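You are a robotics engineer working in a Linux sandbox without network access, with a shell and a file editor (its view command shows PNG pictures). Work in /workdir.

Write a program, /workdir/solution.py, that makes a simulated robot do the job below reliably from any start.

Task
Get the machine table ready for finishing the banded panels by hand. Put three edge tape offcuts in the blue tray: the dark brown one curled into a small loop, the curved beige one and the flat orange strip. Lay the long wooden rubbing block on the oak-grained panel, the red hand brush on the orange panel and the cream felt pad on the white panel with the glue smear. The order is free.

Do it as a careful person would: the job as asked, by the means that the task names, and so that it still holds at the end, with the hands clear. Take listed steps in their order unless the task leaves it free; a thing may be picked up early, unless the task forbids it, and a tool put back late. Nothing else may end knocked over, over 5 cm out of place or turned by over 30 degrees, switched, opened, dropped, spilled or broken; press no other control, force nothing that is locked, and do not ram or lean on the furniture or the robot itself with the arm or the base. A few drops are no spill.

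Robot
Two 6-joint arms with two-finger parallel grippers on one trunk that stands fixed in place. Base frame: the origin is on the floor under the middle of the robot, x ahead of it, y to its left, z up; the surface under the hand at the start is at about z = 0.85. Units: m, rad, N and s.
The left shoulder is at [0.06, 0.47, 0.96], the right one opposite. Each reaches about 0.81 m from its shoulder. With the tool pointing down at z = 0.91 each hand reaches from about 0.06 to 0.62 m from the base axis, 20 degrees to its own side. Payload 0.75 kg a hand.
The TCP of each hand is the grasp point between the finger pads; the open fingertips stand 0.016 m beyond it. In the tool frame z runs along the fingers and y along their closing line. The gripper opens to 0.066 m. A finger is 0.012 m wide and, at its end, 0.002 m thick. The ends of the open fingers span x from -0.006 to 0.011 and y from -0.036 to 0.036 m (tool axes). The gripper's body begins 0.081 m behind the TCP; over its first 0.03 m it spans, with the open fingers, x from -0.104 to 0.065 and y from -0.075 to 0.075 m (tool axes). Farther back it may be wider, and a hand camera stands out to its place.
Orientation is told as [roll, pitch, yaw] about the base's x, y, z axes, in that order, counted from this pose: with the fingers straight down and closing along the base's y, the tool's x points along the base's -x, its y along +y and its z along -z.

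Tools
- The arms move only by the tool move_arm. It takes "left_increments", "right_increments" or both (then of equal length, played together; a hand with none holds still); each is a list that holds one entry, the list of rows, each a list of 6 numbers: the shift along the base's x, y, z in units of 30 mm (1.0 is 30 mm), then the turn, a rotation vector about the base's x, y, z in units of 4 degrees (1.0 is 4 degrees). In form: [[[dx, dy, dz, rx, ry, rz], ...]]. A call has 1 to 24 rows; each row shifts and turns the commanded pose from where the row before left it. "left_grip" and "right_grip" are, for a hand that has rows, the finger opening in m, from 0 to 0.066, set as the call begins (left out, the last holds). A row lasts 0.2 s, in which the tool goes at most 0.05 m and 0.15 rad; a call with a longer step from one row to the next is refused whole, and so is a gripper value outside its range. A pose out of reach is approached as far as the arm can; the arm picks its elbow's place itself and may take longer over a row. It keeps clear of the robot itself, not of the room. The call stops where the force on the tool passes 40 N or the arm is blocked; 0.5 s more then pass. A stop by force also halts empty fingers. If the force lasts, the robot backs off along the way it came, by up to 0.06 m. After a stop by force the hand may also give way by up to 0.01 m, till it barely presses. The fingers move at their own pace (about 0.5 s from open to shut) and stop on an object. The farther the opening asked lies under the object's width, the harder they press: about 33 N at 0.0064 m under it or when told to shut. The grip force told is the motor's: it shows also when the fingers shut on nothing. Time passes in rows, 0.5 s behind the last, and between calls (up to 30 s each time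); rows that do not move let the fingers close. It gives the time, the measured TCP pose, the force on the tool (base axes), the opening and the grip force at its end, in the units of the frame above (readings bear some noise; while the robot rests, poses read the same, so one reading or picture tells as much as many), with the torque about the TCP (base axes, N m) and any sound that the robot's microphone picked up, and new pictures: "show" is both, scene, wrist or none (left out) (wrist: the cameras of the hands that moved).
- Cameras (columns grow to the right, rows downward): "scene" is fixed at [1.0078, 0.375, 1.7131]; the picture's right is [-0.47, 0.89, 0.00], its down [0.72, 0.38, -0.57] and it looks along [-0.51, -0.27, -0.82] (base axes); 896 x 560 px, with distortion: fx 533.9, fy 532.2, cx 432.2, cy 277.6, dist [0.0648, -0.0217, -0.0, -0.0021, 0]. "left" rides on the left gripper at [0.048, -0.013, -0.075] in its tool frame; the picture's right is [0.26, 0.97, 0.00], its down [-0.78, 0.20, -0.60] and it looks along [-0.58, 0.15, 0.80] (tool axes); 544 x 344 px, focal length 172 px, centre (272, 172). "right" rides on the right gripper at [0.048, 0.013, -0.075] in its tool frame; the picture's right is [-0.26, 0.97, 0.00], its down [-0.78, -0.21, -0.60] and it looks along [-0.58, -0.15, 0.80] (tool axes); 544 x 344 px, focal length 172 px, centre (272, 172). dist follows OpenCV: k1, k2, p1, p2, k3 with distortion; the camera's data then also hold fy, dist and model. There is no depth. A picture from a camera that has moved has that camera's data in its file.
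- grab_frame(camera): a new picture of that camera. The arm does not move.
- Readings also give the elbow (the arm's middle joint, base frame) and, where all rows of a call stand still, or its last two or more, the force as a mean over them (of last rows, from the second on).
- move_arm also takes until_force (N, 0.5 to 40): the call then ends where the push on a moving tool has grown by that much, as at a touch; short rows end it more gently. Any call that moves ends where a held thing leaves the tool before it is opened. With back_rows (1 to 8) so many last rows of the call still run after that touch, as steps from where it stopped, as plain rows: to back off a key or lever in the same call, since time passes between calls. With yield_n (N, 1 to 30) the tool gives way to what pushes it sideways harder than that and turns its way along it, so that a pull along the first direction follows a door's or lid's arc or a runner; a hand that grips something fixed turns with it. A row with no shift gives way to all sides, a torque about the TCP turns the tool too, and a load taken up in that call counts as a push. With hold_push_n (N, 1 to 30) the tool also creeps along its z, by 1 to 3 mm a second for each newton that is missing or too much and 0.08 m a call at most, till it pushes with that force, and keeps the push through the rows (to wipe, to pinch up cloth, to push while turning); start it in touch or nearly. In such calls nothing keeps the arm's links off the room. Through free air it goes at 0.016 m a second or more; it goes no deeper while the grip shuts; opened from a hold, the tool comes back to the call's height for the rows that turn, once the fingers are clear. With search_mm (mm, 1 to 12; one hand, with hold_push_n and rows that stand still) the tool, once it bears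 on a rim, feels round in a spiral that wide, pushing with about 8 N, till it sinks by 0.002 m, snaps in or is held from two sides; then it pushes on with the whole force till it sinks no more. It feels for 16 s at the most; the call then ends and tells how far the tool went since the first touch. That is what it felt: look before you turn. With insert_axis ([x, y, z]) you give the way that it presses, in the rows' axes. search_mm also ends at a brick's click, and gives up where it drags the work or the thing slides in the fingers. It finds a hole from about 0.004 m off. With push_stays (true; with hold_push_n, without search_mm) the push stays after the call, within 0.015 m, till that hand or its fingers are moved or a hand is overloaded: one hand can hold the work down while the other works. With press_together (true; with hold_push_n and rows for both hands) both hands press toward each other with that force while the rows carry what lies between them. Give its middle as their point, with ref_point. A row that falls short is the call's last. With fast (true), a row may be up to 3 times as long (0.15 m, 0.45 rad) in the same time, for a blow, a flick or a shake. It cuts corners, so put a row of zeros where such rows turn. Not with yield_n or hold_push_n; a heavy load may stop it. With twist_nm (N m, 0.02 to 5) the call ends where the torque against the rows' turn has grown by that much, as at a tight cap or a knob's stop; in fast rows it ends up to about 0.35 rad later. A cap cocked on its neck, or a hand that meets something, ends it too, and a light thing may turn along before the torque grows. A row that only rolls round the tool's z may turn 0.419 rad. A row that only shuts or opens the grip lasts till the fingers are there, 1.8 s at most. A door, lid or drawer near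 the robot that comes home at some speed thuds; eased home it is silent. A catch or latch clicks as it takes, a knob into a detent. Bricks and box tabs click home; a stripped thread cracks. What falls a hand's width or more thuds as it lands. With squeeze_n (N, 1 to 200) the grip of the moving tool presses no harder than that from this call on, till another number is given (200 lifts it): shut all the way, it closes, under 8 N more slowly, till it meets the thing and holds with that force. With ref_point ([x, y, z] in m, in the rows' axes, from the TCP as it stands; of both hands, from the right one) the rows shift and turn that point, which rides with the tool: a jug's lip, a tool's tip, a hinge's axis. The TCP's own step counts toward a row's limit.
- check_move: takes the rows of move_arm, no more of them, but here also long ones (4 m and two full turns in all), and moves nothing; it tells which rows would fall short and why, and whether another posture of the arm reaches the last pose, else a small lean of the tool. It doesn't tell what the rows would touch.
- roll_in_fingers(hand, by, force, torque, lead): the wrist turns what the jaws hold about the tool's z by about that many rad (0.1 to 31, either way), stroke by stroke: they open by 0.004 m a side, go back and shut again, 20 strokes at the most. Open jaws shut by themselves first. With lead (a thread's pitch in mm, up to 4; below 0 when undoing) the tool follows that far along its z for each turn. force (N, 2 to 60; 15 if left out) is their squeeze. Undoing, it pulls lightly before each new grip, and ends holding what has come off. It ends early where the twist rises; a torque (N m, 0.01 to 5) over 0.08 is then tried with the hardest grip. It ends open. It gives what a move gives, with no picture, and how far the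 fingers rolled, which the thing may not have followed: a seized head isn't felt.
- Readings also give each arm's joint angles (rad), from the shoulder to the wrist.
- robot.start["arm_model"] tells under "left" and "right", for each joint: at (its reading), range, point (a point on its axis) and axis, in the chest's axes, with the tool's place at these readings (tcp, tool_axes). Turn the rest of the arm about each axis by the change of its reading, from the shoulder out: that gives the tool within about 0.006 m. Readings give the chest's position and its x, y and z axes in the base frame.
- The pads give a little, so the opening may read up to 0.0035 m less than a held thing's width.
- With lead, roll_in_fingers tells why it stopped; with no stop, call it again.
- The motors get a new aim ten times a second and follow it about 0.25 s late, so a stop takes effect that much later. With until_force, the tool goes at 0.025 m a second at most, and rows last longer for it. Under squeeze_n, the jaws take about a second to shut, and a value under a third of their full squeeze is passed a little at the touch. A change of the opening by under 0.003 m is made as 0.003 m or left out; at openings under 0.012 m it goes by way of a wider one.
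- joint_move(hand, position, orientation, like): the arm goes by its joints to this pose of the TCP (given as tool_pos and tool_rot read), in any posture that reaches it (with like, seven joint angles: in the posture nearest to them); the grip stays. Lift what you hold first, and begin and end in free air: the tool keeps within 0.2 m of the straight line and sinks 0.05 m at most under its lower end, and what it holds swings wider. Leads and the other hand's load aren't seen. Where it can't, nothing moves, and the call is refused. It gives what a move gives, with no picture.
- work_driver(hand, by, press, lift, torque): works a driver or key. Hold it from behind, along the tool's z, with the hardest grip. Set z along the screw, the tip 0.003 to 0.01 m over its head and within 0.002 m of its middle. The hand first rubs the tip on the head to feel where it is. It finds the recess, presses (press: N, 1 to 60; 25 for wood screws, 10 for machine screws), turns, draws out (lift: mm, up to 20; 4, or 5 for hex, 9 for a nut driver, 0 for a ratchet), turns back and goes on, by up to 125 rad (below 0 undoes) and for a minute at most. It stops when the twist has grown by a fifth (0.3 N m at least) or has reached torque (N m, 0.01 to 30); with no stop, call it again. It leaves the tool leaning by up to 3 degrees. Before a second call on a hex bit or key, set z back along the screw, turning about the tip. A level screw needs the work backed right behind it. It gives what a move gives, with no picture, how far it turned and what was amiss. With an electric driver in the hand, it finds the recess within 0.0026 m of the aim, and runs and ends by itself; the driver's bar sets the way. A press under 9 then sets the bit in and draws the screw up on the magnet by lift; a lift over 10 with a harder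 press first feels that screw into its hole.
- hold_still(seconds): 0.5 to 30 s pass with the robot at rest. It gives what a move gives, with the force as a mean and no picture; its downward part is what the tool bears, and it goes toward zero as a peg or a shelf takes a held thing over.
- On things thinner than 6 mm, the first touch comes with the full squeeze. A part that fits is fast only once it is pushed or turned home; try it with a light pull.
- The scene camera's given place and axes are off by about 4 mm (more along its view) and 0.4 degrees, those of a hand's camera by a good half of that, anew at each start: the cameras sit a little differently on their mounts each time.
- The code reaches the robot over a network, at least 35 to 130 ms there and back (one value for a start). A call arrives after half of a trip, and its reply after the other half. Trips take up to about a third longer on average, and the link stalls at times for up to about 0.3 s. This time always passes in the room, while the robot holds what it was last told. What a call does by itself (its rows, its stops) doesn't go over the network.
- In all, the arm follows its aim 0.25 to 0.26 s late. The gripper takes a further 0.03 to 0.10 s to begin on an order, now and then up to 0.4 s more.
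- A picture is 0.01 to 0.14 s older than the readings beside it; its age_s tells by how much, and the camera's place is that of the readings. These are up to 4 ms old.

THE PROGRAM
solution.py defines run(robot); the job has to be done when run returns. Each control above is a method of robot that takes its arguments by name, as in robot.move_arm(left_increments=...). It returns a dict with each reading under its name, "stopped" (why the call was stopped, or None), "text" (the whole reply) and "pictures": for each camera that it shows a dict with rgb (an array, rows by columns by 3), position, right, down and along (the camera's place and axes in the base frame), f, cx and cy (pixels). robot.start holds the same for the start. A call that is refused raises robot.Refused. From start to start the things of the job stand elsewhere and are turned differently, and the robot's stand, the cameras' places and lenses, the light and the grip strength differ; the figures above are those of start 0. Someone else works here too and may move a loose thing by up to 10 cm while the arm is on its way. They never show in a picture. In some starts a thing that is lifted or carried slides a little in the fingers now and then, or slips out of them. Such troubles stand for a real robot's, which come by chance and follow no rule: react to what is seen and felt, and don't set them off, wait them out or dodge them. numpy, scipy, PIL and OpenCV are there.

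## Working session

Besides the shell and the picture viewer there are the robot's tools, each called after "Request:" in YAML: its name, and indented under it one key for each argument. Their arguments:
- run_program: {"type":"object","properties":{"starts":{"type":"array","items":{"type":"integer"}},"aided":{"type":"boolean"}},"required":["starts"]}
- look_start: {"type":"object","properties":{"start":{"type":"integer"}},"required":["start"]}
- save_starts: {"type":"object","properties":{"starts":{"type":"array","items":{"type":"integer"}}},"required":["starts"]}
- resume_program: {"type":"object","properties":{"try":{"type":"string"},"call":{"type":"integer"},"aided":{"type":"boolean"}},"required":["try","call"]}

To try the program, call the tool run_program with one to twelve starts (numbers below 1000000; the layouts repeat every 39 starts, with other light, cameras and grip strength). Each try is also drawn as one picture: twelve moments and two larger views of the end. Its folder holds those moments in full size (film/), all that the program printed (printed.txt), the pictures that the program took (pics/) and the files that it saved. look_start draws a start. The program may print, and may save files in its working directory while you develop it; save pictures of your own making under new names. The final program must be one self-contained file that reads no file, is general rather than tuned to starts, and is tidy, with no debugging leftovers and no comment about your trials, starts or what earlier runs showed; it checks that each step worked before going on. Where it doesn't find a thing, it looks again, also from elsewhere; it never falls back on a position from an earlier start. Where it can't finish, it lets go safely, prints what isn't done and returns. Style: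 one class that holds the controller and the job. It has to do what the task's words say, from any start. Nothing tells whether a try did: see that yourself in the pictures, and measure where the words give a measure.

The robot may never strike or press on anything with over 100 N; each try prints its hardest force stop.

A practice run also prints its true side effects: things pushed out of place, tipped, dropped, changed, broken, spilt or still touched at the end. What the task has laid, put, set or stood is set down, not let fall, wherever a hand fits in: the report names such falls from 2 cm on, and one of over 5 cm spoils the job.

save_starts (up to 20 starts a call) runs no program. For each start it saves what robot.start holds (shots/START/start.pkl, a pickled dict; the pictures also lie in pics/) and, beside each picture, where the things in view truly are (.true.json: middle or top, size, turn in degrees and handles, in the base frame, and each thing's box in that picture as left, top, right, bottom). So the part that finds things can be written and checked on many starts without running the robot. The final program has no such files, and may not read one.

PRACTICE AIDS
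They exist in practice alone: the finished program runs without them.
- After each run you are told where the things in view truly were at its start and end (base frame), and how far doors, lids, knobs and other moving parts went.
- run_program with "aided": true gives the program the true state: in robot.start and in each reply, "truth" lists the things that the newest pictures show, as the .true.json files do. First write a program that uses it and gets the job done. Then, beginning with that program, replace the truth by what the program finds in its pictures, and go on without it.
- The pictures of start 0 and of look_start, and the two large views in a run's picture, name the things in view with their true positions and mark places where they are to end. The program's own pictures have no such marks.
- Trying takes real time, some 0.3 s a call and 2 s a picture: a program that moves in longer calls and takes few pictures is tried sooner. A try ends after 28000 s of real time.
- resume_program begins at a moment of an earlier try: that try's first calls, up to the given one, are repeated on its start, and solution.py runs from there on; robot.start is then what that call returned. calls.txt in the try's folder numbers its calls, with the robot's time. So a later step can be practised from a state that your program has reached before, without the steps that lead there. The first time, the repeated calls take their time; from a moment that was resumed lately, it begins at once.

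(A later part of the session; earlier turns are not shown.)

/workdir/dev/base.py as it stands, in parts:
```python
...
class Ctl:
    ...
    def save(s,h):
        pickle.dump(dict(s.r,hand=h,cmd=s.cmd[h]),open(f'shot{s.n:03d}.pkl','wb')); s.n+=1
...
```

Request:
run_program:
  starts: [260,261,262,263,264,265,266,267,268,269,270,271]

```text
start 260: the program ran to its end; ended at 314 s after 187 calls; force stops 0; side effects: none; picture: runs/045_start260/film.png
truly, at the start (base frame, m): curled dark offcut middle [0.273, 0.235, 0.859], turned 86.0 degrees; blue offcut tray middle [0.388, 0.105, 0.872], turned -89.0 degrees; curled tape offcut middle [0.255, 0.007, 0.861], turned -95.0 degrees; wooden rubbing block middle [0.486, -0.19, 0.866], turned -6.0 degrees; oak drawer panel middle [0.659, -0.09, 0.859], turned 90.0 degrees; hand brush middle [0.512, 0.288, 0.889], turned 93.0 degrees; orange shelf panel middle [0.736, 0.211, 0.859], turned 149.0 degrees; hard felt pad middle [0.274, -0.136, 0.862], turned -66.0 degrees; white door panel middle [0.485, -0.374, 0.859], turned 168.0 degrees; tape offcut middle [0.466, -0.125, 0.85], turned 139.0 degrees; tape offcut middle [0.375, 0.096, 0.854], turned -89.0 degrees; tape offcut middle [0.402, 0.104, 0.854], turned -89.0 degrees; tape offcut middle [0.427, 0.093, 0.854], turned -89.0 degrees; tool drawer middle [0.362, -0.197, 0.677], slid to 0.0 (shut 0.0, open 0.34); part label middle [0.659, -0.09, 0.868], turned 90.0 degrees
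truly, at the end (base frame, m): curled dark offcut middle [0.405, 0.124, 0.865], turned 76.0 degrees; blue offcut tray middle [0.387, 0.105, 0.872], turned -89.0 degrees; curled tape offcut middle [0.351, 0.104, 0.866], turned -87.0 degrees; wooden rubbing block middle [0.659, -0.12, 0.884], turned 52.0 degrees; oak drawer panel middle [0.659, -0.09, 0.859], turned 90.0 degrees; hand brush middle [0.652, 0.252, 0.907], turned -9.0 degrees; orange shelf panel middle [0.736, 0.211, 0.859], turned 149.0 degrees; hard felt pad middle [0.484, -0.373, 0.88], turned -50.0 degrees; white door panel middle [0.485, -0.374, 0.859], turned 168.0 degrees; tape offcut middle [0.404, 0.115, 0.855], turned -123.0 degrees; glue pot lid middle [0.62, 0.54, 0.976], turned to -0.0 degrees (shut 0.0, open 105.0); pressure roller middle [0.63, 0.408, 0.884], turned to 0.0 degrees (shut 0.0, open 360.0); tape offcut middle [0.401, 0.104, 0.854], turned -89.0 degrees; tape offcut middle [0.375, 0.095, 0.854], turned -89.0 degrees; tape offcut middle [0.427, 0.092, 0.854], turned -89.0 degrees; spares drawer middle [0.362, 0.263, 0.677], slid to 0.0 (shut 0.0, open 0.34)
truly, parts that move: tool drawer slides from 0 (shut) to 340 (open) mm: 0 at the start, 0 to 0 on the way, 0 at the end; glue pot lid turns from 0 (shut) to 105 (open) degrees: -0 at the start, -0 to -0 on the way, -0 at the end; pressure roller turns from 0 (shut) to 360 (open) degrees: 0 at the start, 0 to 0 on the way, 0 at the end; spares drawer slides from 0 (shut) to 340 (open) mm: 0 at the start, 0 to 0 on the way, 0 at the end; glue roller turns from 0 (shut) to 360 (open) degrees: 0 at the start, 0 to 0 on the way, 0 at the end
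Done: all six things are seen in their places.

start 261: the program ran to its end; ended at 295 s after 182 calls; force stops 0; side effects: none; picture: runs/045_start261/film.png
truly, at the start (base frame, m): curled dark offcut middle [0.38, 0.16, 0.859], turned -8.0 degrees; blue offcut tray middle [0.482, -0.09, 0.872], turned 90.0 degrees; curled tape offcut middle [0.267, -0.082, 0.861], turned 26.0 degrees; wooden rubbing block middle [0.415, -0.305, 0.866], turned 3.0 degrees; oak drawer panel middle [0.652, -0.19, 0.859], turned 90.0 degrees; hand brush middle [0.479, 0.169, 0.889], turned 94.0 degrees; orange shelf panel middle [0.754, 0.136, 0.859], turned 145.0 degrees; hard felt pad middle [0.374, -0.128, 0.862], turned -86.0 degrees; white door panel middle [0.536, -0.452, 0.859], turned 171.0 degrees; tape offcut middle [0.533, -0.241, 0.85], turned 119.0 degrees; tape offcut middle [0.443, -0.077, 0.854], turned 90.0 degrees; tape offcut middle [0.468, -0.089, 0.854], turned 90.0 degrees; tape offcut middle [0.495, -0.081, 0.854], turned 90.0 degrees; part label middle [0.652, -0.19, 0.868], turned 90.0 degrees; tool drawer middle [0.362, -0.297, 0.677], slid to 0.0 (shut 0.0, open 0.34); spares drawer middle [0.362, 0.163, 0.677], slid to 0.0 (shut 0.0, open 0.34)
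truly, at the end (base frame, m): curled dark offcut middle [0.496, -0.054, 0.864], turned -52.0 degrees; blue offcut tray middle [0.487, -0.089, 0.872], turned 91.0 degrees; curled tape offcut middle [0.446, -0.102, 0.866], turned -97.0 degrees; wooden rubbing block middle [0.652, -0.21, 0.884], turned 52.0 degrees; oak drawer panel middle [0.652, -0.19, 0.859], turned 90.0 degrees; hand brush middle [0.755, 0.133, 0.907], turned 152.0 degrees; orange shelf panel middle [0.754, 0.136, 0.859], turned 145.0 degrees; hard felt pad middle [0.538, -0.453, 0.88], turned -136.0 degrees; white door panel middle [0.536, -0.452, 0.859], turned 171.0 degrees; tape offcut middle [0.503, -0.104, 0.855], turned 174.0 degrees; glue pot lid middle [0.62, 0.44, 0.976], turned to -0.0 degrees (shut 0.0, open 105.0); ring spanner middle [0.433, 0.673, 0.854], turned -155.0 degrees; pressure roller middle [0.63, 0.308, 0.884], turned to 0.0 degrees (shut 0.0, open 360.0); tool drawer middle [0.362, -0.297, 0.677], slid to 0.0 (shut 0.0, open 0.34); tape offcut middle [0.442, -0.078, 0.854], turned 90.0 degrees; tape offcut middle [0.467, -0.089, 0.854], turned 91.0 degrees
truly, parts that move: tool drawer slides from 0 (shut) to 340 (open) mm: 0 at the start, 0 to 0 on the way, 0 at the end; spares drawer slides from 0 (shut) to 340 (open) mm: 0 at the start, 0 to 0 on the way, 0 at the end; glue pot lid turns from 0 (shut) to 105 (open) degrees: -0 at the start, -0 to -0 on the way, -0 at the end; pressure roller turns from 0 (shut) to 360 (open) degrees: 0 at the start, 0 to 0 on the way, 0 at the end; glue roller turns from 0 (shut) to 360 (open) degrees: 0 at the start, 0 to 0 on the way, 0 at the end; wing screw turns from 0 (shut) to 180 (open) degrees: 0 at the start, 0 to 0 on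 the way, 0 at the end
Done: all six things are seen in their places.

start 262: the program ran to its end; ended at 325 s after 203 calls; force stops 0; side effects: none; picture: runs/045_start262/film.png
truly, at the start (base frame, m): curled dark offcut middle [0.303, 0.259, 0.859], turned 51.0 degrees; blue offcut tray middle [0.42, -0.036, 0.872], turned 90.0 degrees; curled tape offcut middle [0.266, -0.072, 0.861], turned 171.0 degrees; wooden rubbing block middle [0.374, -0.261, 0.866], turned 6.0 degrees; oak drawer panel middle [0.59, -0.136, 0.859], turned 90.0 degrees; hand brush middle [0.432, 0.213, 0.889], turned -94.0 degrees; orange shelf panel middle [0.683, 0.241, 0.859], turned -152.0 degrees; hard felt pad middle [0.27, -0.181, 0.862], turned -178.0 degrees; white door panel middle [0.43, -0.386, 0.859], turned 0.0 degrees; tape offcut middle [0.445, -0.181, 0.85], turned 145.0 degrees; tape offcut middle [0.381, -0.023, 0.854], turned 90.0 degrees; tape offcut middle [0.406, -0.035, 0.854], turned 90.0 degrees; tape offcut middle [0.433, -0.027, 0.854], turned 90.0 degrees; part label middle [0.59, -0.136, 0.868], turned 90.0 degrees; tool drawer middle [0.362, -0.197, 0.677], slid to 0.0 (shut 0.0, open 0.34); shelf label middle [0.594, 0.239, 0.868], turned -152.0 degrees
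truly, at the end (base frame, m): curled dark offcut middle [0.438, -0.03, 0.865], turned -61.0 degrees; blue offcut tray middle [0.42, -0.036, 0.872], turned 90.0 degrees; curled tape offcut middle [0.384, -0.037, 0.866], turned -94.0 degrees; wooden rubbing block middle [0.583, -0.146, 0.884], turned -113.0 degrees; oak drawer panel middle [0.59, -0.136, 0.859], turned 90.0 degrees; hand brush middle [0.628, 0.229, 0.907], turned -11.0 degrees; orange shelf panel middle [0.683, 0.241, 0.859], turned -152.0 degrees; hard felt pad middle [0.43, -0.385, 0.88], turned 142.0 degrees; white door panel middle [0.43, -0.386, 0.859], turned 0.0 degrees; tape offcut middle [0.439, -0.046, 0.855], turned 180.0 degrees; glue pot lid middle [0.62, 0.54, 0.976], turned to -0.0 degrees (shut 0.0, open 105.0); pressure roller middle [0.63, 0.408, 0.884], turned to 0.0 degrees (shut 0.0, open 360.0); shelf label middle [0.594, 0.239, 0.868], turned -152.0 degrees; spares drawer middle [0.362, 0.263, 0.677], slid to 0.0 (shut 0.0, open 0.34); glue roller middle [0.686, 0.422, 0.884], turned to 0.0 degrees (shut 0.0, open 360.0); tape offcut middle [0.406, -0.037, 0.854], turned 90.0 degrees
truly, parts that move: tool drawer slides from 0 (shut) to 340 (open) mm: 0 at the start, 0 to 0 on the way, 0 at the end; glue pot lid turns from 0 (shut) to 105 (open) degrees: -0 at the start, -0 to -0 on the way, -0 at the end; pressure roller turns from 0 (shut) to 360 (open) degrees: 0 at the start, 0 to 0 on the way, 0 at the end; spares drawer slides from 0 (shut) to 340 (open) mm: 0 at the start, 0 to 0 on the way, 0 at the end; glue roller turns from 0 (shut) to 360 (open) degrees: 0 at the start, 0 to 0 on the way, 0 at the end
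Trying again: the curve has moved.
Done: all six things are seen in their places.

start 263: the program ran to its end; ended at 349 s after 202 calls; force stops 0; side effects: none; picture: runs/045_start263/film.png
truly, at the start (base frame, m): curled dark offcut middle [0.427, 0.174, 0.859], turned 62.0 degrees; blue offcut tray middle [0.525, -0.04, 0.872], turned 90.0 degrees; curled tape offcut middle [0.279, -0.026, 0.861], turned -119.0 degrees; wooden rubbing block middle [0.421, -0.256, 0.866], turned 168.0 degrees; oak drawer panel middle [0.695, -0.14, 0.859], turned 90.0 degrees; hand brush middle [0.501, 0.389, 0.889], turned -88.0 degrees; orange shelf panel middle [0.766, 0.197, 0.859], turned -132.0 degrees; hard felt pad middle [0.356, -0.16, 0.862], turned -151.0 degrees; white door panel middle [0.534, -0.431, 0.859], turned -178.0 degrees; tape offcut middle [0.545, -0.185, 0.85], turned 15.0 degrees; tape offcut middle [0.486, -0.027, 0.854], turned 90.0 degrees; tape offcut middle [0.511, -0.039, 0.854], turned 90.0 degrees; tape offcut middle [0.538, -0.031, 0.854], turned 90.0 degrees; tool drawer middle [0.362, -0.247, 0.677], slid to 0.0 (shut 0.0, open 0.34); spares drawer middle [0.362, 0.213, 0.677], slid to 0.0 (shut 0.0, open 0.34); part label middle [0.695, -0.14, 0.868], turned 90.0 degrees
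truly, at the end (base frame, m): curled dark offcut middle [0.515, -0.012, 0.866], turned -15.0 degrees; blue offcut tray middle [0.523, -0.035, 0.872], turned 91.0 degrees; curled tape offcut middle [0.509, -0.048, 0.875], turned -81.0 degrees; wooden rubbing block middle [0.695, -0.169, 0.884], turned -135.0 degrees; oak drawer panel middle [0.695, -0.14, 0.859], turned 90.0 degrees; hand brush middle [0.756, 0.158, 0.907], turned -177.0 degrees; orange shelf panel middle [0.766, 0.197, 0.859], turned -132.0 degrees; hard felt pad middle [0.535, -0.429, 0.88], turned 166.0 degrees; white door panel middle [0.534, -0.431, 0.859], turned -178.0 degrees; tape offcut middle [0.54, -0.063, 0.855], turned 3.0 degrees; glue pot lid middle [0.62, 0.49, 0.976], turned to -0.0 degrees (shut 0.0, open 105.0); pressure roller middle [0.63, 0.358, 0.884], turned to 0.0 degrees (shut 0.0, open 360.0); ring spanner middle [0.433, 0.723, 0.854], turned -155.0 degrees; glue roller middle [0.686, 0.372, 0.884], turned to 0.0 degrees (shut 0.0, open 360.0); tool drawer middle [0.362, -0.247, 0.677], slid to 0.0 (shut 0.0, open 0.34); spares drawer middle [0.362, 0.213, 0.677], slid to 0.0 (shut 0.0, open 0.34)
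truly, parts that move: tool drawer slides from 0 (shut) to 340 (open) mm: 0 at the start, 0 to 0 on the way, 0 at the end; spares drawer slides from 0 (shut) to 340 (open) mm: 0 at the start, 0 to 0 on the way, 0 at the end; glue pot lid turns from 0 (shut) to 105 (open) degrees: -0 at the start, -0 to -0 on the way, -0 at the end; pressure roller turns from 0 (shut) to 360 (open) degrees: 0 at the start, 0 to 0 on the way, 0 at the end; glue roller turns from 0 (shut) to 360 (open) degrees: 0 at the start, 0 to 0 on the way, 0 at the end
Trying again: the loop is not seen where it was laid.
Not confirmed: the loop was laid, but is not seen at the end.

start 264: the program ran to its end; ended at 314 s after 194 calls; force stops 0; side effects: none; picture: runs/045_start264/film.png
truly, at the start (base frame, m): curled dark offcut middle [0.355, 0.167, 0.859], turned 17.0 degrees; blue offcut tray middle [0.42, -0.035, 0.872], turned 90.0 degrees; curled tape offcut middle [0.273, -0.022, 0.861], turned -49.0 degrees; wooden rubbing block middle [0.397, -0.272, 0.866], turned 2.0 degrees; oak drawer panel middle [0.59, -0.135, 0.859], turned 90.0 degrees; hand brush middle [0.326, 0.303, 0.889], turned -16.0 degrees; orange shelf panel middle [0.702, 0.167, 0.859], turned -157.0 degrees; hard felt pad middle [0.26, -0.152, 0.862], turned -45.0 degrees; white door panel middle [0.43, -0.385, 0.859], turned 0.0 degrees; tape offcut middle [0.35, -0.217, 0.85], turned -179.0 degrees; tape offcut middle [0.381, -0.022, 0.854], turned 90.0 degrees; tape offcut middle [0.406, -0.034, 0.854], turned 90.0 degrees; tape offcut middle [0.433, -0.026, 0.854], turned 90.0 degrees; shelf label middle [0.613, 0.172, 0.868], turned -157.0 degrees; part label middle [0.59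, -0.135, 0.868], turned 90.0 degrees; spares drawer middle [0.362, 0.263, 0.677], slid to 0.0 (shut 0.0, open 0.34)
truly, at the end (base frame, m): curled dark offcut middle [0.433, -0.016, 0.865], turned -53.0 degrees; blue offcut tray middle [0.42, -0.035, 0.872], turned 90.0 degrees; curled tape offcut middle [0.381, -0.046, 0.866], turned -98.0 degrees; wooden rubbing block middle [0.59, -0.136, 0.884], turned -97.0 degrees; oak drawer panel middle [0.59, -0.135, 0.859], turned 90.0 degrees; hand brush middle [0.683, 0.176, 0.907], turned -179.0 degrees; orange shelf panel middle [0.702, 0.167, 0.859], turned -157.0 degrees; hard felt pad middle [0.429, -0.386, 0.88], turned -45.0 degrees; white door panel middle [0.43, -0.385, 0.859], turned 0.0 degrees; tape offcut middle [0.437, -0.044, 0.855], turned -179.0 degrees; glue pot lid middle [0.62, 0.54, 0.976], turned to -0.0 degrees (shut 0.0, open 105.0); pressure roller middle [0.63, 0.408, 0.884], turned to 0.0 degrees (shut 0.0, open 360.0); spares drawer middle [0.362, 0.263, 0.677], slid to 0.0 (shut 0.0, open 0.34); glue roller middle [0.686, 0.422, 0.884], turned to 0.0 degrees (shut 0.0, open 360.0); shelf label middle [0.613, 0.172, 0.868], turned -157.0 degrees; tape offcut middle [0.406, -0.034, 0.854], turned 90.0 degrees
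truly, parts that move: spares drawer slides from 0 (shut) to 340 (open) mm: 0 at the start, 0 to 0 on the way, 0 at the end; glue pot lid turns from 0 (shut) to 105 (open) degrees: -0 at the start, -0 to -0 on the way, -0 at the end; pressure roller turns from 0 (shut) to 360 (open) degrees: 0 at the start, 0 to 0 on the way, 0 at the end; glue roller turns from 0 (shut) to 360 (open) degrees: 0 at the start, 0 to 0 on the way, 0 at the end; tool drawer slides from 0 (shut) to 340 (open) mm: 0 at the start, 0 to 0 on the way, 0 at the end
Trying again: the block has shifted in the fingers.
Done: all six things are seen in their places.

start 265: the program ran to its end; ended at 316 s after 199 calls; force stops 0; side effects: none; picture: runs/045_start265/film.png
truly, at the start (base frame, m): curled dark offcut middle [0.36, 0.06, 0.859], turned -45.0 degrees; blue offcut tray middle [0.508, -0.09, 0.872], turned 90.0 degrees; curled tape offcut middle [0.286, -0.057, 0.861], turned 179.0 degrees; wooden rubbing block middle [0.455, -0.311, 0.866], turned 4.0 degrees; oak drawer panel middle [0.678, -0.19, 0.859], turned 90.0 degrees; hand brush middle [0.435, 0.287, 0.889], turned -47.0 degrees; orange shelf panel middle [0.72, 0.121, 0.859], turned 179.0 degrees; hard felt pad middle [0.314, -0.207, 0.862], turned 102.0 degrees; white door panel middle [0.414, -0.466, 0.859], turned -16.0 degrees; tape offcut middle [0.485, -0.225, 0.85], turned 124.0 degrees; tape offcut middle [0.469, -0.077, 0.854], turned 90.0 degrees; tape offcut middle [0.494, -0.089, 0.854], turned 90.0 degrees; tape offcut middle [0.521, -0.081, 0.854], turned 90.0 degrees; part label middle [0.678, -0.19, 0.868], turned 90.0 degrees; tool drawer middle [0.362, -0.297, 0.677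], slid to 0.0 (shut 0.0, open 0.34); spares drawer middle [0.362, 0.163, 0.677], slid to 0.0 (shut 0.0, open 0.34)
truly, at the end (base frame, m): curled dark offcut middle [0.531, -0.062, 0.864], turned -99.0 degrees; blue offcut tray middle [0.508, -0.09, 0.872], turned 90.0 degrees; curled tape offcut middle [0.473, -0.092, 0.866], turned -104.0 degrees; wooden rubbing block middle [0.678, -0.211, 0.884], turned 52.0 degrees; oak drawer panel middle [0.678, -0.19, 0.859], turned 90.0 degrees; hand brush middle [0.618, 0.154, 0.907], turned -46.0 degrees; orange shelf panel middle [0.72, 0.121, 0.859], turned 179.0 degrees; hard felt pad middle [0.415, -0.466, 0.88], turned 51.0 degrees; white door panel middle [0.414, -0.466, 0.859], turned -16.0 degrees; tape offcut middle [0.525, -0.09, 0.855], turned -180.0 degrees; glue pot lid middle [0.62, 0.44, 0.976], turned to -0.0 degrees (shut 0.0, open 105.0); pressure roller middle [0.63, 0.308, 0.884], turned to 0.0 degrees (shut 0.0, open 360.0); tool drawer middle [0.362, -0.297, 0.677], slid to 0.0 (shut 0.0, open 0.34); tape offcut middle [0.469, -0.077, 0.854], turned 90.0 degrees; tape offcut middle [0.494, -0.089, 0.854], turned 90.0 degrees; main switch middle [0.223, 0.5, 0.655], turned to 60.0 degrees (shut 0.0, open 60.0)
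truly, parts that move: tool drawer slides from 0 (shut) to 340 (open) mm: 0 at the start, 0 to 0 on the way, 0 at the end; spares drawer slides from 0 (shut) to 340 (open) mm: 0 at the start, 0 to 0 on the way, 0 at the end; glue pot lid turns from 0 (shut) to 105 (open) degrees: -0 at the start, -0 to -0 on the way, -0 at the end; pressure roller turns from 0 (shut) to 360 (open) degrees: 0 at the start, 0 to 0 on the way, 0 at the end; glue roller turns from 0 (shut) to 360 (open) degrees: 0 at the start, 0 to 0 on the way, 0 at the end; main switch turns from 0 (shut) to 60 (open) degrees: 60 at the start, 60 to 60 on the way, 60 at the end
Done: all six things are seen in their places.

start 266: the program ran to its end; ended at 282 s after 182 calls; force stops 0; side effects: tape offcut was let fall 2 cm into its place; picture: runs/045_start266/film.png
truly, at the start (base frame, m): curled dark offcut middle [0.311, 0.02, 0.859], turned -12.0 degrees; blue offcut tray middle [0.472, -0.052, 0.872], turned 105.0 degrees; curled tape offcut middle [0.319, -0.1, 0.861], turned -28.0 degrees; wooden rubbing block middle [0.422, -0.304, 0.866], turned 171.0 degrees; oak drawer panel middle [0.695, -0.19, 0.859], turned 90.0 degrees; hand brush middle [0.347, 0.209, 0.889], turned -14.0 degrees; orange shelf panel middle [0.699, 0.174, 0.859], turned 173.0 degrees; hard felt pad middle [0.313, -0.211, 0.862], turned -170.0 degrees; white door panel middle [0.535, -0.44, 0.859], turned 0.0 degrees; tape offcut middle [0.43, -0.218, 0.85], turned -69.0 degrees; tape offcut middle [0.431, -0.05, 0.854], turned 105.0 degrees; tape offcut middle [0.458, -0.055, 0.854], turned 105.0 degrees; tape offcut middle [0.482, -0.04, 0.854], turned 105.0 degrees; spares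 drawer middle [0.362, 0.163, 0.677], slid to 0.0 (shut 0.0, open 0.34); shelf label middle [0.625, 0.224, 0.868], turned 173.0 degrees
truly, at the end (base frame, m): curled dark offcut middle [0.461, -0.007, 0.864], turned -10.0 degrees; blue offcut tray middle [0.472, -0.052, 0.872], turned 105.0 degrees; curled tape offcut middle [0.444, -0.077, 0.866], turned -80.0 degrees; wooden rubbing block middle [0.696, -0.21, 0.884], turned -135.0 degrees; oak drawer panel middle [0.695, -0.19, 0.859], turned 90.0 degrees; hand brush middle [0.635, 0.201, 0.907], turned -38.0 degrees; orange shelf panel middle [0.699, 0.174, 0.859], turned 173.0 degrees; hard felt pad middle [0.535, -0.44, 0.88], turned 150.0 degrees; white door panel middle [0.535, -0.44, 0.859], turned 0.0 degrees; tape offcut middle [0.491, -0.05, 0.855], turned 16.0 degrees; glue pot lid middle [0.62, 0.44, 0.976], turned to -0.0 degrees (shut 0.0, open 105.0); ring spanner middle [0.433, 0.673, 0.854], turned -155.0 degrees; pressure roller middle [0.63, 0.308, 0.884], turned to 0.0 degrees (shut 0.0, open 360.0); tool drawer middle [0.362, -0.297, 0.677], slid to 0.0 (shut 0.0, open 0.34); shelf label middle [0.625, 0.224, 0.868], turned 173.0 degrees; glue roller middle [0.686, 0.322, 0.884], turned to 0.0 degrees (shut 0.0, open 360.0)
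truly, parts that move: spares drawer slides from 0 (shut) to 340 (open) mm: 0 at the start, 0 to 0 on the way, 0 at the end; glue pot lid turns from 0 (shut) to 105 (open) degrees: -0 at the start, -0 to -0 on the way, -0 at the end; pressure roller turns from 0 (shut) to 360 (open) degrees: 0 at the start, 0 to 0 on the way, 0 at the end; tool drawer slides from 0 (shut) to 340 (open) mm: 0 at the start, 0 to 0 on the way, 0 at the end; main switch turns from 0 (shut) to 60 (open) degrees: 60 at the start, 60 to 60 on the way, 60 at the end; glue roller turns from 0 (shut) to 360 (open) degrees: 0 at the start, 0 to 0 on the way, 0 at the end
Done: all six things are seen in their places.

start 267: the program ran to its end; ended at 333 s after 192 calls; force stops 0; side effects: none; picture: runs/045_start267/film.png
truly, at the start (base frame, m): curled dark offcut middle [0.445, 0.208, 0.859], turned -17.0 degrees; blue offcut tray middle [0.455, 0.01, 0.872], turned 90.0 degrees; curled tape offcut middle [0.267, 0.073, 0.861], turned 51.0 degrees; wooden rubbing block middle [0.398, -0.199, 0.866], turned -16.0 degrees; oak drawer panel middle [0.625, -0.09, 0.859], turned 90.0 degrees; hand brush middle [0.376, 0.339, 0.889], turned 18.0 degrees; orange shelf panel middle [0.735, 0.233, 0.859], turned 0.0 degrees; hard felt pad middle [0.308, -0.092, 0.862], turned -173.0 degrees; white door panel middle [0.465, -0.34, 0.859], turned 0.0 degrees; tape offcut middle [0.489, -0.105, 0.85], turned -172.0 degrees; tape offcut middle [0.416, 0.023, 0.854], turned 90.0 degrees; tape offcut middle [0.441, 0.011, 0.854], turned 90.0 degrees; tape offcut middle [0.468, 0.019, 0.854], turned 90.0 degrees; part label middle [0.625, -0.09, 0.868], turned 90.0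 degrees; tool drawer middle [0.362, -0.197, 0.677], slid to 0.0 (shut 0.0, open 0.34); spares drawer middle [0.362, 0.263, 0.677], slid to 0.0 (shut 0.0, open 0.34)
truly, at the end (base frame, m): curled dark offcut middle [0.472, -0.004, 0.864], turned -65.0 degrees; blue offcut tray middle [0.455, 0.015, 0.872], turned 91.0 degrees; curled tape offcut middle [0.421, 0.027, 0.866], turned -99.0 degrees; wooden rubbing block middle [0.625, -0.1, 0.884], turned 52.0 degrees; oak drawer panel middle [0.625, -0.09, 0.859], turned 90.0 degrees; hand brush middle [0.733, 0.24, 0.907], turned 158.0 degrees; orange shelf panel middle [0.735, 0.233, 0.859], turned 0.0 degrees; hard felt pad middle [0.463, -0.339, 0.88], turned 151.0 degrees; white door panel middle [0.465, -0.34, 0.859], turned 0.0 degrees; tape offcut middle [0.473, 0.04, 0.855], turned 78.0 degrees; glue pot lid middle [0.62, 0.54, 0.976], turned to -0.0 degrees (shut 0.0, open 105.0); pressure roller middle [0.63, 0.408, 0.884], turned to 0.0 degrees (shut 0.0, open 360.0); spares drawer middle [0.362, 0.263, 0.677], slid to 0.0 (shut 0.0, open 0.34); emergency stop button middle [0.411, 0.74, 1.3], slid to 0.0 (shut 0.0, open 0.008); glue roller middle [0.686, 0.422, 0.884], turned to 0.0 degrees (shut 0.0, open 360.0); tape offcut middle [0.416, 0.027, 0.854], turned 91.0 degrees
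truly, parts that move: tool drawer slides from 0 (shut) to 340 (open) mm: 0 at the start, 0 to 0 on the way, 0 at the end; spares drawer slides from 0 (shut) to 340 (open) mm: 0 at the start, 0 to 0 on the way, 0 at the end; glue pot lid turns from 0 (shut) to 105 (open) degrees: -0 at the start, -0 to -0 on the way, -0 at the end; pressure roller turns from 0 (shut) to 360 (open) degrees: 0 at the start, 0 to 0 on the way, 0 at the end; emergency stop button slides from 0 (shut) to 8 (open) mm: 0 at the start, 0 to 0 on the way, 0 at the end; glue roller turns from 0 (shut) to 360 (open) degrees: 0 at the start, 0 to 0 on the way, 0 at the end; wing screw turns from 0 (shut) to 180 (open) degrees: 0 at the start, 0 to 0 on the way, 0 at the end
Done: all six things are seen in their places.

start 268: the program ran to its end; ended at 300 s after 196 calls; force stops 0; side effects: none; picture: runs/045_start268/film.png
truly, at the start (base frame, m): curled dark offcut middle [0.341, 0.297, 0.859], turned -68.0 degrees; blue offcut tray middle [0.441, 0.01, 0.872], turned 90.0 degrees; curled tape offcut middle [0.322, 0.062, 0.861], turned -102.0 degrees; wooden rubbing block middle [0.387, -0.187, 0.866], turned 180.0 degrees; oak drawer panel middle [0.611, -0.09, 0.859], turned 90.0 degrees; hand brush middle [0.439, 0.356, 0.889], turned -89.0 degrees; orange shelf panel middle [0.677, 0.242, 0.859], turned 168.0 degrees; hard felt pad middle [0.303, -0.092, 0.862], turned -86.0 degrees; white door panel middle [0.484, -0.348, 0.859], turned -165.0 degrees; tape offcut middle [0.435, -0.14, 0.85], turned 179.0 degrees; tape offcut middle [0.402, 0.023, 0.854], turned 90.0 degrees; tape offcut middle [0.427, 0.011, 0.854], turned 90.0 degrees; tape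 offcut middle [0.454, 0.019, 0.854], turned 90.0 degrees; shelf label middle [0.607, 0.298, 0.868], turned 168.0 degrees; part label middle [0.611, -0.09, 0.868], turned 90.0 degrees; spares drawer middle [0.412, 0.263, 0.677], slid to 0.0 (shut 0.0, open 0.34)
truly, at the end (base frame, m): curled dark offcut middle [0.458, 0.017, 0.865], turned -75.0 degrees; blue offcut tray middle [0.441, 0.01, 0.872], turned 90.0 degrees; curled tape offcut middle [0.406, 0.015, 0.866], turned -103.0 degrees; wooden rubbing block middle [0.61, -0.101, 0.884], turned -128.0 degrees; oak drawer panel middle [0.611, -0.09, 0.859], turned 90.0 degrees; hand brush middle [0.681, 0.242, 0.907], turned 175.0 degrees; orange shelf panel middle [0.677, 0.242, 0.859], turned 168.0 degrees; hard felt pad middle [0.483, -0.348, 0.88], turned -135.0 degrees; white door panel middle [0.484, -0.348, 0.859], turned -165.0 degrees; tape offcut middle [0.459, -0.017, 0.855], turned -178.0 degrees; shelf label middle [0.607, 0.298, 0.868], turned 168.0 degrees; glue pot lid middle [0.67, 0.54, 0.976], turned to -0.0 degrees (shut 0.0, open 105.0); pressure roller middle [0.68, 0.408, 0.884], turned to 0.0 degrees (shut 0.0, open 360.0); spares drawer middle [0.412, 0.263, 0.677], slid to 0.0 (shut 0.0, open 0.34); tape offcut middle [0.401, 0.024, 0.854], turned 90.0 degrees
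truly, parts that move: spares drawer slides from 0 (shut) to 340 (open) mm: 0 at the start, 0 to 0 on the way, 0 at the end; glue pot lid turns from 0 (shut) to 105 (open) degrees: -0 at the start, -0 to -0 on the way, -0 at the end; pressure roller turns from 0 (shut) to 360 (open) degrees: 0 at the start, 0 to 0 on the way, 0 at the end; glue roller turns from 0 (shut) to 360 (open) degrees: 0 at the start, 0 to 0 on the way, 0 at the end; tool drawer slides from 0 (shut) to 340 (open) mm: 0 at the start, 0 to 0 on the way, 0 at the end
Done: all six things are seen in their places.

start 269: the program ran to its end; ended at 303 s after 195 calls; force stops 0; side effects: none; picture: runs/045_start269/film.png
truly, at the start (base frame, m): curled dark offcut middle [0.311, 0.168, 0.859], turned 97.0 degrees; blue offcut tray middle [0.457, 0.038, 0.872], turned -95.0 degrees; curled tape offcut middle [0.305, 0.054, 0.861], turned -162.0 degrees; wooden rubbing block middle [0.424, -0.21, 0.866], turned 0.0 degrees; oak drawer panel middle [0.634, -0.09, 0.859], turned 90.0 degrees; hand brush middle [0.358, 0.284, 0.889], turned -11.0 degrees; orange shelf panel middle [0.748, 0.231, 0.859], turned 93.0 degrees; hard felt pad middle [0.262, -0.14, 0.862], turned -170.0 degrees; white door panel middle [0.474, -0.34, 0.859], turned 0.0 degrees; tape offcut middle [0.439, -0.124, 0.85], turned 162.0 degrees; tape offcut middle [0.444, 0.03, 0.854], turned -95.0 degrees; tape offcut middle [0.471, 0.036, 0.854], turned -95.0 degrees; tape offcut middle [0.495, 0.022, 0.854], turned -95.0 degrees; part label middle [0.634, -0.09, 0.868], turned 90.0 degrees; tool drawer middle [0.362, -0.197, 0.677], slid to 0.0 (shut 0.0, open 0.34); spares drawer middle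 [0.362, 0.263, 0.677], slid to 0.0 (shut 0.0, open 0.34)
truly, at the end (base frame, m): curled dark offcut middle [0.476, 0.037, 0.865], turned 103.0 degrees; blue offcut tray middle [0.457, 0.038, 0.872], turned -95.0 degrees; curled tape offcut middle [0.422, 0.059, 0.865], turned -107.0 degrees; wooden rubbing block middle [0.635, -0.12, 0.884], turned 53.0 degrees; oak drawer panel middle [0.634, -0.09, 0.859], turned 90.0 degrees; hand brush middle [0.69, 0.298, 0.907], turned -13.0 degrees; orange shelf panel middle [0.748, 0.231, 0.859], turned 93.0 degrees; hard felt pad middle [0.475, -0.34, 0.88], turned 150.0 degrees; white door panel middle [0.474, -0.34, 0.859], turned 0.0 degrees; tape offcut middle [0.476, 0.053, 0.855], turned -108.0 degrees; glue pot lid middle [0.62, 0.54, 0.976], turned to -0.0 degrees (shut 0.0, open 105.0); pressure roller middle [0.63, 0.408, 0.884], turned to 0.0 degrees (shut 0.0, open 360.0); spares drawer middle [0.362, 0.263, 0.677], slid to 0.0 (shut 0.0, open 0.34); glue roller middle [0.686, 0.422, 0.884], turned to 0.0 degrees (shut 0.0, open 360.0); ring spanner middle [0.433, 0.773, 0.854], turned -155.0 degrees
truly, parts that move: tool drawer slides from 0 (shut) to 340 (open) mm: 0 at the start, 0 to 0 on the way, 0 at the end; spares drawer slides from 0 (shut) to 340 (open) mm: 0 at the start, 0 to 0 on the way, 0 at the end; glue pot lid turns from 0 (shut) to 105 (open) degrees: -0 at the start, -0 to -0 on the way, -0 at the end; pressure roller turns from 0 (shut) to 360 (open) degrees: 0 at the start, 0 to 0 on the way, 0 at the end; glue roller turns from 0 (shut) to 360 (open) degrees: 0 at the start, 0 to 0 on the way, 0 at the end; wing screw turns from 0 (shut) to 180 (open) degrees: 0 at the start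, 0 to 0 on the way, 0 at the end
Done: all six things are seen in their places.

start 270: the program ran to its end; ended at 289 s after 187 calls; force stops 0; side effects: none; picture: runs/045_start270/film.png
truly, at the start (base frame, m): curled dark offcut middle [0.336, 0.464, 0.859], turned -35.0 degrees; blue offcut tray middle [0.477, 0.165, 0.872], turned 2.0 degrees; curled tape offcut middle [0.35, 0.292, 0.861], turned -175.0 degrees; wooden rubbing block middle [0.445, -0.013, 0.866], turned 3.0 degrees; oak drawer panel middle [0.665, 0.11, 0.859], turned 90.0 degrees; hand brush middle [0.496, 0.476, 0.889], turned -106.0 degrees; orange shelf panel middle [0.766, 0.404, 0.859], turned -151.0 degrees; hard felt pad middle [0.266, 0.142, 0.862], turned 108.0 degrees; white door panel middle [0.429, -0.154, 0.859], turned 172.0 degrees; tape offcut middle [0.45, 0.049, 0.85], turned -8.0 degrees; tape offcut middle [0.488, 0.205, 0.854], turned 2.0 degrees; tape offcut middle [0.477, 0.179, 0.854], turned 2.0 degrees; tape offcut middle [0.487, 0.153, 0.854], turned 2.0 degrees
truly, at the end (base frame, m): curled dark offcut middle [0.503, 0.149, 0.864], turned -26.0 degrees; blue offcut tray middle [0.477, 0.165, 0.872], turned 2.0 degrees; curled tape offcut middle [0.47, 0.206, 0.866], turned 176.0 degrees; wooden rubbing block middle [0.664, 0.14, 0.884], turned -53.0 degrees; oak drawer panel middle [0.665, 0.11, 0.859], turned 90.0 degrees; hand brush middle [0.762, 0.409, 0.907], turned -174.0 degrees; orange shelf panel middle [0.766, 0.404, 0.859], turned -151.0 degrees; hard felt pad middle [0.438, -0.155, 0.88], turned 59.0 degrees; white door panel middle [0.429, -0.154, 0.859], turned 172.0 degrees; tape offcut middle [0.473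, 0.172, 0.855], turned 17.0 degrees; tape offcut middle [0.488, 0.205, 0.854], turned 2.0 degrees; tape offcut middle [0.477, 0.179, 0.854], turned 2.0 degrees; tape offcut middle [0.487, 0.153, 0.854], turned 2.0 degrees; spares drawer middle [0.362, 0.463, 0.677], slid to 0.0 (shut 0.0, open 0.34); shelf label middle [0.677, 0.4, 0.868], turned -151.0 degrees; pressure roller middle [0.63, 0.608, 0.884], turned to 0.0 degrees (shut 0.0, open 360.0)
truly, parts that move: spares drawer slides from 0 (shut) to 340 (open) mm: 0 at the start, 0 to 0 on the way, 0 at the end; pressure roller turns from 0 (shut) to 360 (open) degrees: 0 at the start, 0 to 0 on the way, 0 at the end; glue roller turns from 0 (shut) to 360 (open) degrees: 0 at the start, 0 to 0 on the way, 0 at the end; tool drawer slides from 0 (shut) to 340 (open) mm: 0 at the start, 0 to 0 on the way, 0 at the end; glue pot lid turns from 0 (shut) to 105 (open) degrees: -0 at the start, -0 to -0 on the way, -0 at the end
Done: all six things are seen in their places.

start 271: the program ran to its end; ended at 335 s after 213 calls; force stops 0; side effects: none; picture: runs/045_start271/film.png
truly, at the start (base frame, m): curled dark offcut middle [0.51, 0.203, 0.859], turned -161.0 degrees; blue offcut tray middle [0.514, -0.031, 0.872], turned -90.0 degrees; curled tape offcut middle [0.266, -0.023, 0.861], turned 83.0 degrees; wooden rubbing block middle [0.464, -0.21, 0.866], turned 0.0 degrees; oak drawer panel middle [0.674, -0.09, 0.859], turned 90.0 degrees; hand brush middle [0.497, 0.407, 0.889], turned -87.0 degrees; orange shelf panel middle [0.779, 0.224, 0.859], turned 166.0 degrees; hard felt pad middle [0.316, -0.174, 0.862], turned -84.0 degrees; white door panel middle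 [0.599, -0.34, 0.859], turned 174.0 degrees; tape offcut middle [0.406, -0.104, 0.85], turned 112.0 degrees; ring spanner middle [0.433, 0.773, 0.854], turned -155.0 degrees; green tie film roll middle [0.491, 0.85, 0.886], turned 0.0 degrees; tape offcut middle [0.501, -0.04, 0.854], turned -90.0 degrees; glue pot lid middle [0.62, 0.54, 0.976], turned to -0.0 degrees (shut 0.0, open 105.0); tape offcut middle [0.528, -0.032, 0.854], turned -90.0 degrees; tape offcut middle [0.553, -0.044, 0.854], turned -90.0 degrees
truly, at the end (base frame, m): curled dark offcut middle [0.527, 0.0, 0.875], turned 113.0 degrees; blue offcut tray middle [0.512, -0.029, 0.872], turned -90.0 degrees; curled tape offcut middle [0.536, -0.049, 0.867], turned 74.0 degrees; wooden rubbing block middle [0.674, -0.141, 0.884], turned 45.0 degrees; oak drawer panel middle [0.674, -0.09, 0.859], turned 90.0 degrees; hand brush middle [0.781, 0.223, 0.907], turned 166.0 degrees; orange shelf panel middle [0.779, 0.224, 0.859], turned 166.0 degrees; hard felt pad middle [0.568, -0.337, 0.88], turned -156.0 degrees; white door panel middle [0.599, -0.34, 0.859], turned 174.0 degrees; tape offcut middle [0.532, -0.062, 0.855], turned 5.0 degrees; glue pot lid middle [0.62, 0.54, 0.976], turned to -0.0 degrees (shut 0.0, open 105.0); pressure roller middle [0.63, 0.408, 0.884], turned to 0.0 degrees (shut 0.0, open 360.0); spares drawer middle [0.362, 0.263, 0.677], slid to 0.0 (shut 0.0, open 0.34); glue roller middle [0.686, 0.422, 0.884], turned to 0.0 degrees (shut 0.0, open 360.0); ring spanner middle [0.433, 0.773, 0.854], turned -155.0 degrees; tool drawer middle [0.362, -0.197, 0.677], slid to 0.0 (shut 0.0, open 0.34)
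truly, parts that move: glue pot lid turns from 0 (shut) to 105 (open) degrees: -0 at the start, -0 to -0 on the way, -0 at the end; pressure roller turns from 0 (shut) to 360 (open) degrees: 0 at the start, 0 to 0 on the way, 0 at the end; spares drawer slides from 0 (shut) to 340 (open) mm: 0 at the start, 0 to 0 on the way, 0 at the end; glue roller turns from 0 (shut) to 360 (open) degrees: 0 at the start, 0 to 0 on the way, 0 at the end; emergency stop button slides from 0 (shut) to 8 (open) mm: 0 at the start, 0 to 0 on the way, 0 at the end; tool drawer slides from 0 (shut) to 340 (open) mm: 0 at the start, 0 to 0 on the way, 0 at the end
Trying again: the loop did not get down to its place.
Done: all six things are seen in their places.
```

```bash
cd /workdir/dev; cat > chk045.py <<'E'
import numpy as np
R={248:[(.478,.219,81),(.461,.184,.864),(.512,.229,.866),(.49,.213,.855),(.641,.11,90),(.642,.129,.884),(.754,.427,25),(.752,.424,.907),(.466,-.155,-176),(.419,-.135,.88)],
249:[(.47,-.037,90),(.493,-.004,.864),(.442,-.051,.867),(.482,-.073,.855),(.64,-.138,90),(.642,-.157,.884),(.732,.227,-20),(.737,.226,.907),(.48,-.388,0),(.48,-.389,.88)],
250:[(.529,.006,-106),(.538,.033,.877),(.547,-.013,.867),(.541,0,.855),(.696,-.19,90),(.698,-.209,.884),(.727,.13,-86),(.671,.219,.907),(.428,-.466,2),(.428,-.466,.88)],
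251:[(.508,-.048,-83),(.529,-.011,.864),(.481,-.058,.866),(.532,-.068,.855),(.684,-.14,90),(.685,-.18,.884),(.729,.195,152),(.735,.195,.907),(.593,-.415,177),(.594,-.407,.88)],
252:[(.389,.01,90),(.412,.045,.864),(.364,.019,.867),(.409,-.009,.855),(.559,-.09,90),(.558,-.121,.884),(.538,.23,6),(.547,.238,.907),(.415,-.363,172),(.418,-.354,.88)],
253:[(.385,.01,90),(.409,.035,.864),(.344,.021,.866),(.401,-.006,.855),(.555,-.09,90),(.556,-.095,.885),(.634,.256,-152),(.64,.253,.907),(.41,-.368,3),(.41,-.367,.88)],
254:[(.459,-.032,-2),(.451,-.022,.865),(.462,-.073,.865),(.481,-.018,.855),(.659,-.14,90),(.659,-.17,.884),(.683,.212,-2),(.681,.219,.907),(.502,-.415,-168),(.501,-.414,.88)],
255:[(.472,-.04,90),(.484,-.027,.865),(.434,-.046,.866),(.488,-.056,.855),(.642,-.14,90),(.634,-.181,.884),(.765,.188,6),(.66,.21,.907),(.519,-.399,14),(.519,-.399,.88)],
256:[(.47,.01,90),(.488,-.014,.865),(.435,.025,.866),(.48,.001,.856),(.64,-.09,90),(.64,-.12,.884),(.75,.23,-146),(.74,.222,.907),(.48,-.34,0),(.479,-.339,.88)],
257:[(.506,-.095,86),(.527,-.075,.865),(.464,-.108,.866),(.522,-.097,.855),(.66,-.19,90),(.66,-.21,.884),(.66,.11,90),(.63,.18,.907),(.462,-.434,177),(.464,-.434,.88)],
258:[(.425,-.026,92),(.406,-.013,.865),(.461,-.035,.866),(.434,-.049,.855),(.59,-.128,90),(.59,-.149,.884),(.711,.17,-156),(.706,.157,.907),(.394,-.38,2),(.395,-.379,.88)],
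259:[(.463,-.099,173),(.485,-.115,.865),(.468,-.057,.865),(.465,-.101,.855),(.692,-.19,90),(.693,-.189,.884),(.729,.173,-1),(.642,.199,.907),(.583,-.452,166),(.582,-.45,.88)],
260:[(.387,.105,-89),(.405,.124,.865),(.351,.104,.866),(.404,.115,.855),(.659,-.09,90),(.659,-.12,.884),(.736,.211,149),(.652,.252,.907),(.485,-.374,168),(.484,-.373,.88)],
261:[(.487,-.089,91),(.496,-.054,.864),(.446,-.102,.866),(.503,-.104,.855),(.652,-.19,90),(.652,-.21,.884),(.754,.136,145),(.755,.133,.907),(.536,-.452,171),(.538,-.453,.88)],
262:[(.42,-.036,90),(.438,-.03,.865),(.384,-.037,.866),(.439,-.046,.855),(.59,-.136,90),(.583,-.146,.884),(.683,.241,-152),(.628,.229,.907),(.43,-.386,0),(.43,-.385,.88)],
263:[(.523,-.035,91),(.515,-.012,.866),(.509,-.048,.875),(.54,-.063,.855),(.695,-.14,90),(.695,-.169,.884),(.766,.197,-132),(.756,.158,.907),(.534,-.431,-178),(.535,-.429,.88)],
264:[(.42,-.035,90),(.433,-.016,.865),(.381,-.046,.866),(.437,-.044,.855),(.59,-.135,90),(.59,-.136,.884),(.702,.167,-157),(.683,.176,.907),(.43,-.385,0),(.429,-.386,.88)],
265:[(.508,-.09,90),(.531,-.062,.864),(.473,-.092,.866),(.525,-.09,.855),(.678,-.19,90),(.678,-.211,.884),(.72,.121,179),(.618,.154,.907),(.414,-.466,-16),(.415,-.466,.88)],
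266:[(.472,-.052,105),(.461,-.007,.864),(.444,-.077,.866),(.491,-.05,.855),(.695,-.19,90),(.696,-.21,.884),(.699,.174,173),(.635,.201,.907),(.535,-.44,0),(.535,-.44,.88)],
267:[(.455,.015,91),(.472,-.004,.864),(.421,.027,.866),(.473,.04,.855),(.625,-.09,90),(.625,-.1,.884),(.735,.233,0),(.733,.24,.907),(.465,-.34,0),(.463,-.339,.88)],
268:[(.441,.01,90),(.458,.017,.865),(.406,.015,.866),(.459,-.017,.855),(.611,-.09,90),(.61,-.101,.884),(.677,.242,168),(.681,.242,.907),(.484,-.348,-165),(.483,-.348,.88)],
269:[(.457,.038,-95),(.476,.037,.865),(.422,.059,.865),(.476,.053,.855),(.634,-.09,90),(.635,-.12,.884),(.748,.231,93),(.69,.298,.907),(.474,-.34,0),(.475,-.34,.88)],
270:[(.477,.165,2),(.503,.149,.864),(.47,.206,.866),(.473,.172,.855),(.665,.11,90),(.664,.14,.884),(.766,.404,-151),(.762,.409,.907),(.429,-.154,172),(.438,-.155,.88)],
271:[(.512,-.029,-90),(.527,0,.875),(.536,-.049,.867),(.532,-.062,.855),(.674,-.09,90),(.674,-.141,.884),(.779,.224,166),(.781,.223,.907),(.599,-.34,174),(.568,-.337,.88)]}
def ins(s,t,L,W):
    a=np.radians(s[2]);d=np.subtract(t[:2],s[:2]);u=d@[np.cos(a),np.sin(a)];v=d@[-np.sin(a),np.cos(a)]
    return round(1000*min(L/2-abs(u),W/2-abs(v)))
for k,r in R.items():
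    print(k,[ins(r[0],t,.17,.12) for t in r[1:4]],'block',ins(r[4],r[5],.26,.14),'brush',ins(r[6],r[7],.3,.17),'pad',ins(r[8],r[9],.28,.16))
E
python chk045.py; cd /workdir; python - <<'E'
from PIL import Image, ImageDraw
import glob, os
out=Image.new('RGB',(4*448,3*280+380))
for i,s in enumerate(range(260,272)):
    f=sorted(glob.glob(f'runs/045_start{s}/film/*.png'))
    im=Image.open(f[-1]).convert('RGB').resize((448,280)); ImageDraw.Draw(im).text((5,5),str(s),fill='yellow')
    out.paste(im,(i%4*448,i//4*280))
for i,d in enumerate(['043_start236','044_start250','045_start263','045_start271']):
    f=[x for x in sorted(glob.glob(f'runs/{d}/pics/*.png')) if 'scene' not in x]
    im=Image.open(f[-1]).convert('RGB').resize((448,283)); ImageDraw.Draw(im).text((5,5),d+' '+os.path.basename(f[-1]),fill='yellow')
    out.paste(im,(i*448,3*280+10))
out.crop((0,0,4*448,3*280+295)).save('view/end045.png')
E
```

```text
248 [48, 28, 47] block 69 brush 83 pad 57
249 [37, 32, 48] block 68 brush 84 pad 79
250 [57, 37, 47] block 68 brush 35 pad 80
251 [35, 32, 39] block 69 brush 82 pad 72
252 [37, 35, 40] block 69 brush 78 pad 71
253 [36, 19, 44] block 69 brush 80 pad 79
254 [50, 19, 45] block 70 brush 78 pad 79
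255 [48, 22, 44] block 62 brush 48 pad 80
256 [42, 25, 50] block 70 brush 84 pad 79
257 [40, 19, 44] block 70 brush 55 pad 80
258 [41, 24, 52] block 70 brush 75 pad 79
259 [47, 18, 58] block 69 brush 61 pad 78
260 [42, 24, 43] block 70 brush 57 pad 79
261 [50, 19, 44] block 70 brush 83 pad 79
262 [42, 24, 41] block 63 brush 70 pad 79
263 [52, 46, 43] block 70 brush 66 pad 78
264 [47, 21, 43] block 70 brush 69 pad 79
265 [37, 25, 43] block 70 brush 47 pad 80
266 [39, 26, 41] block 69 brush 66 pad 80
267 [43, 26, 42] block 70 brush 78 pad 79
268 [43, 25, 42] block 69 brush 84 pad 80
269 [41, 23, 42] block 69 brush 31 pad 80
270 [43, 19, 53] block 69 brush 79 pad 80
271 [45, 36, 40] block 70 brush 85 pad 80
```

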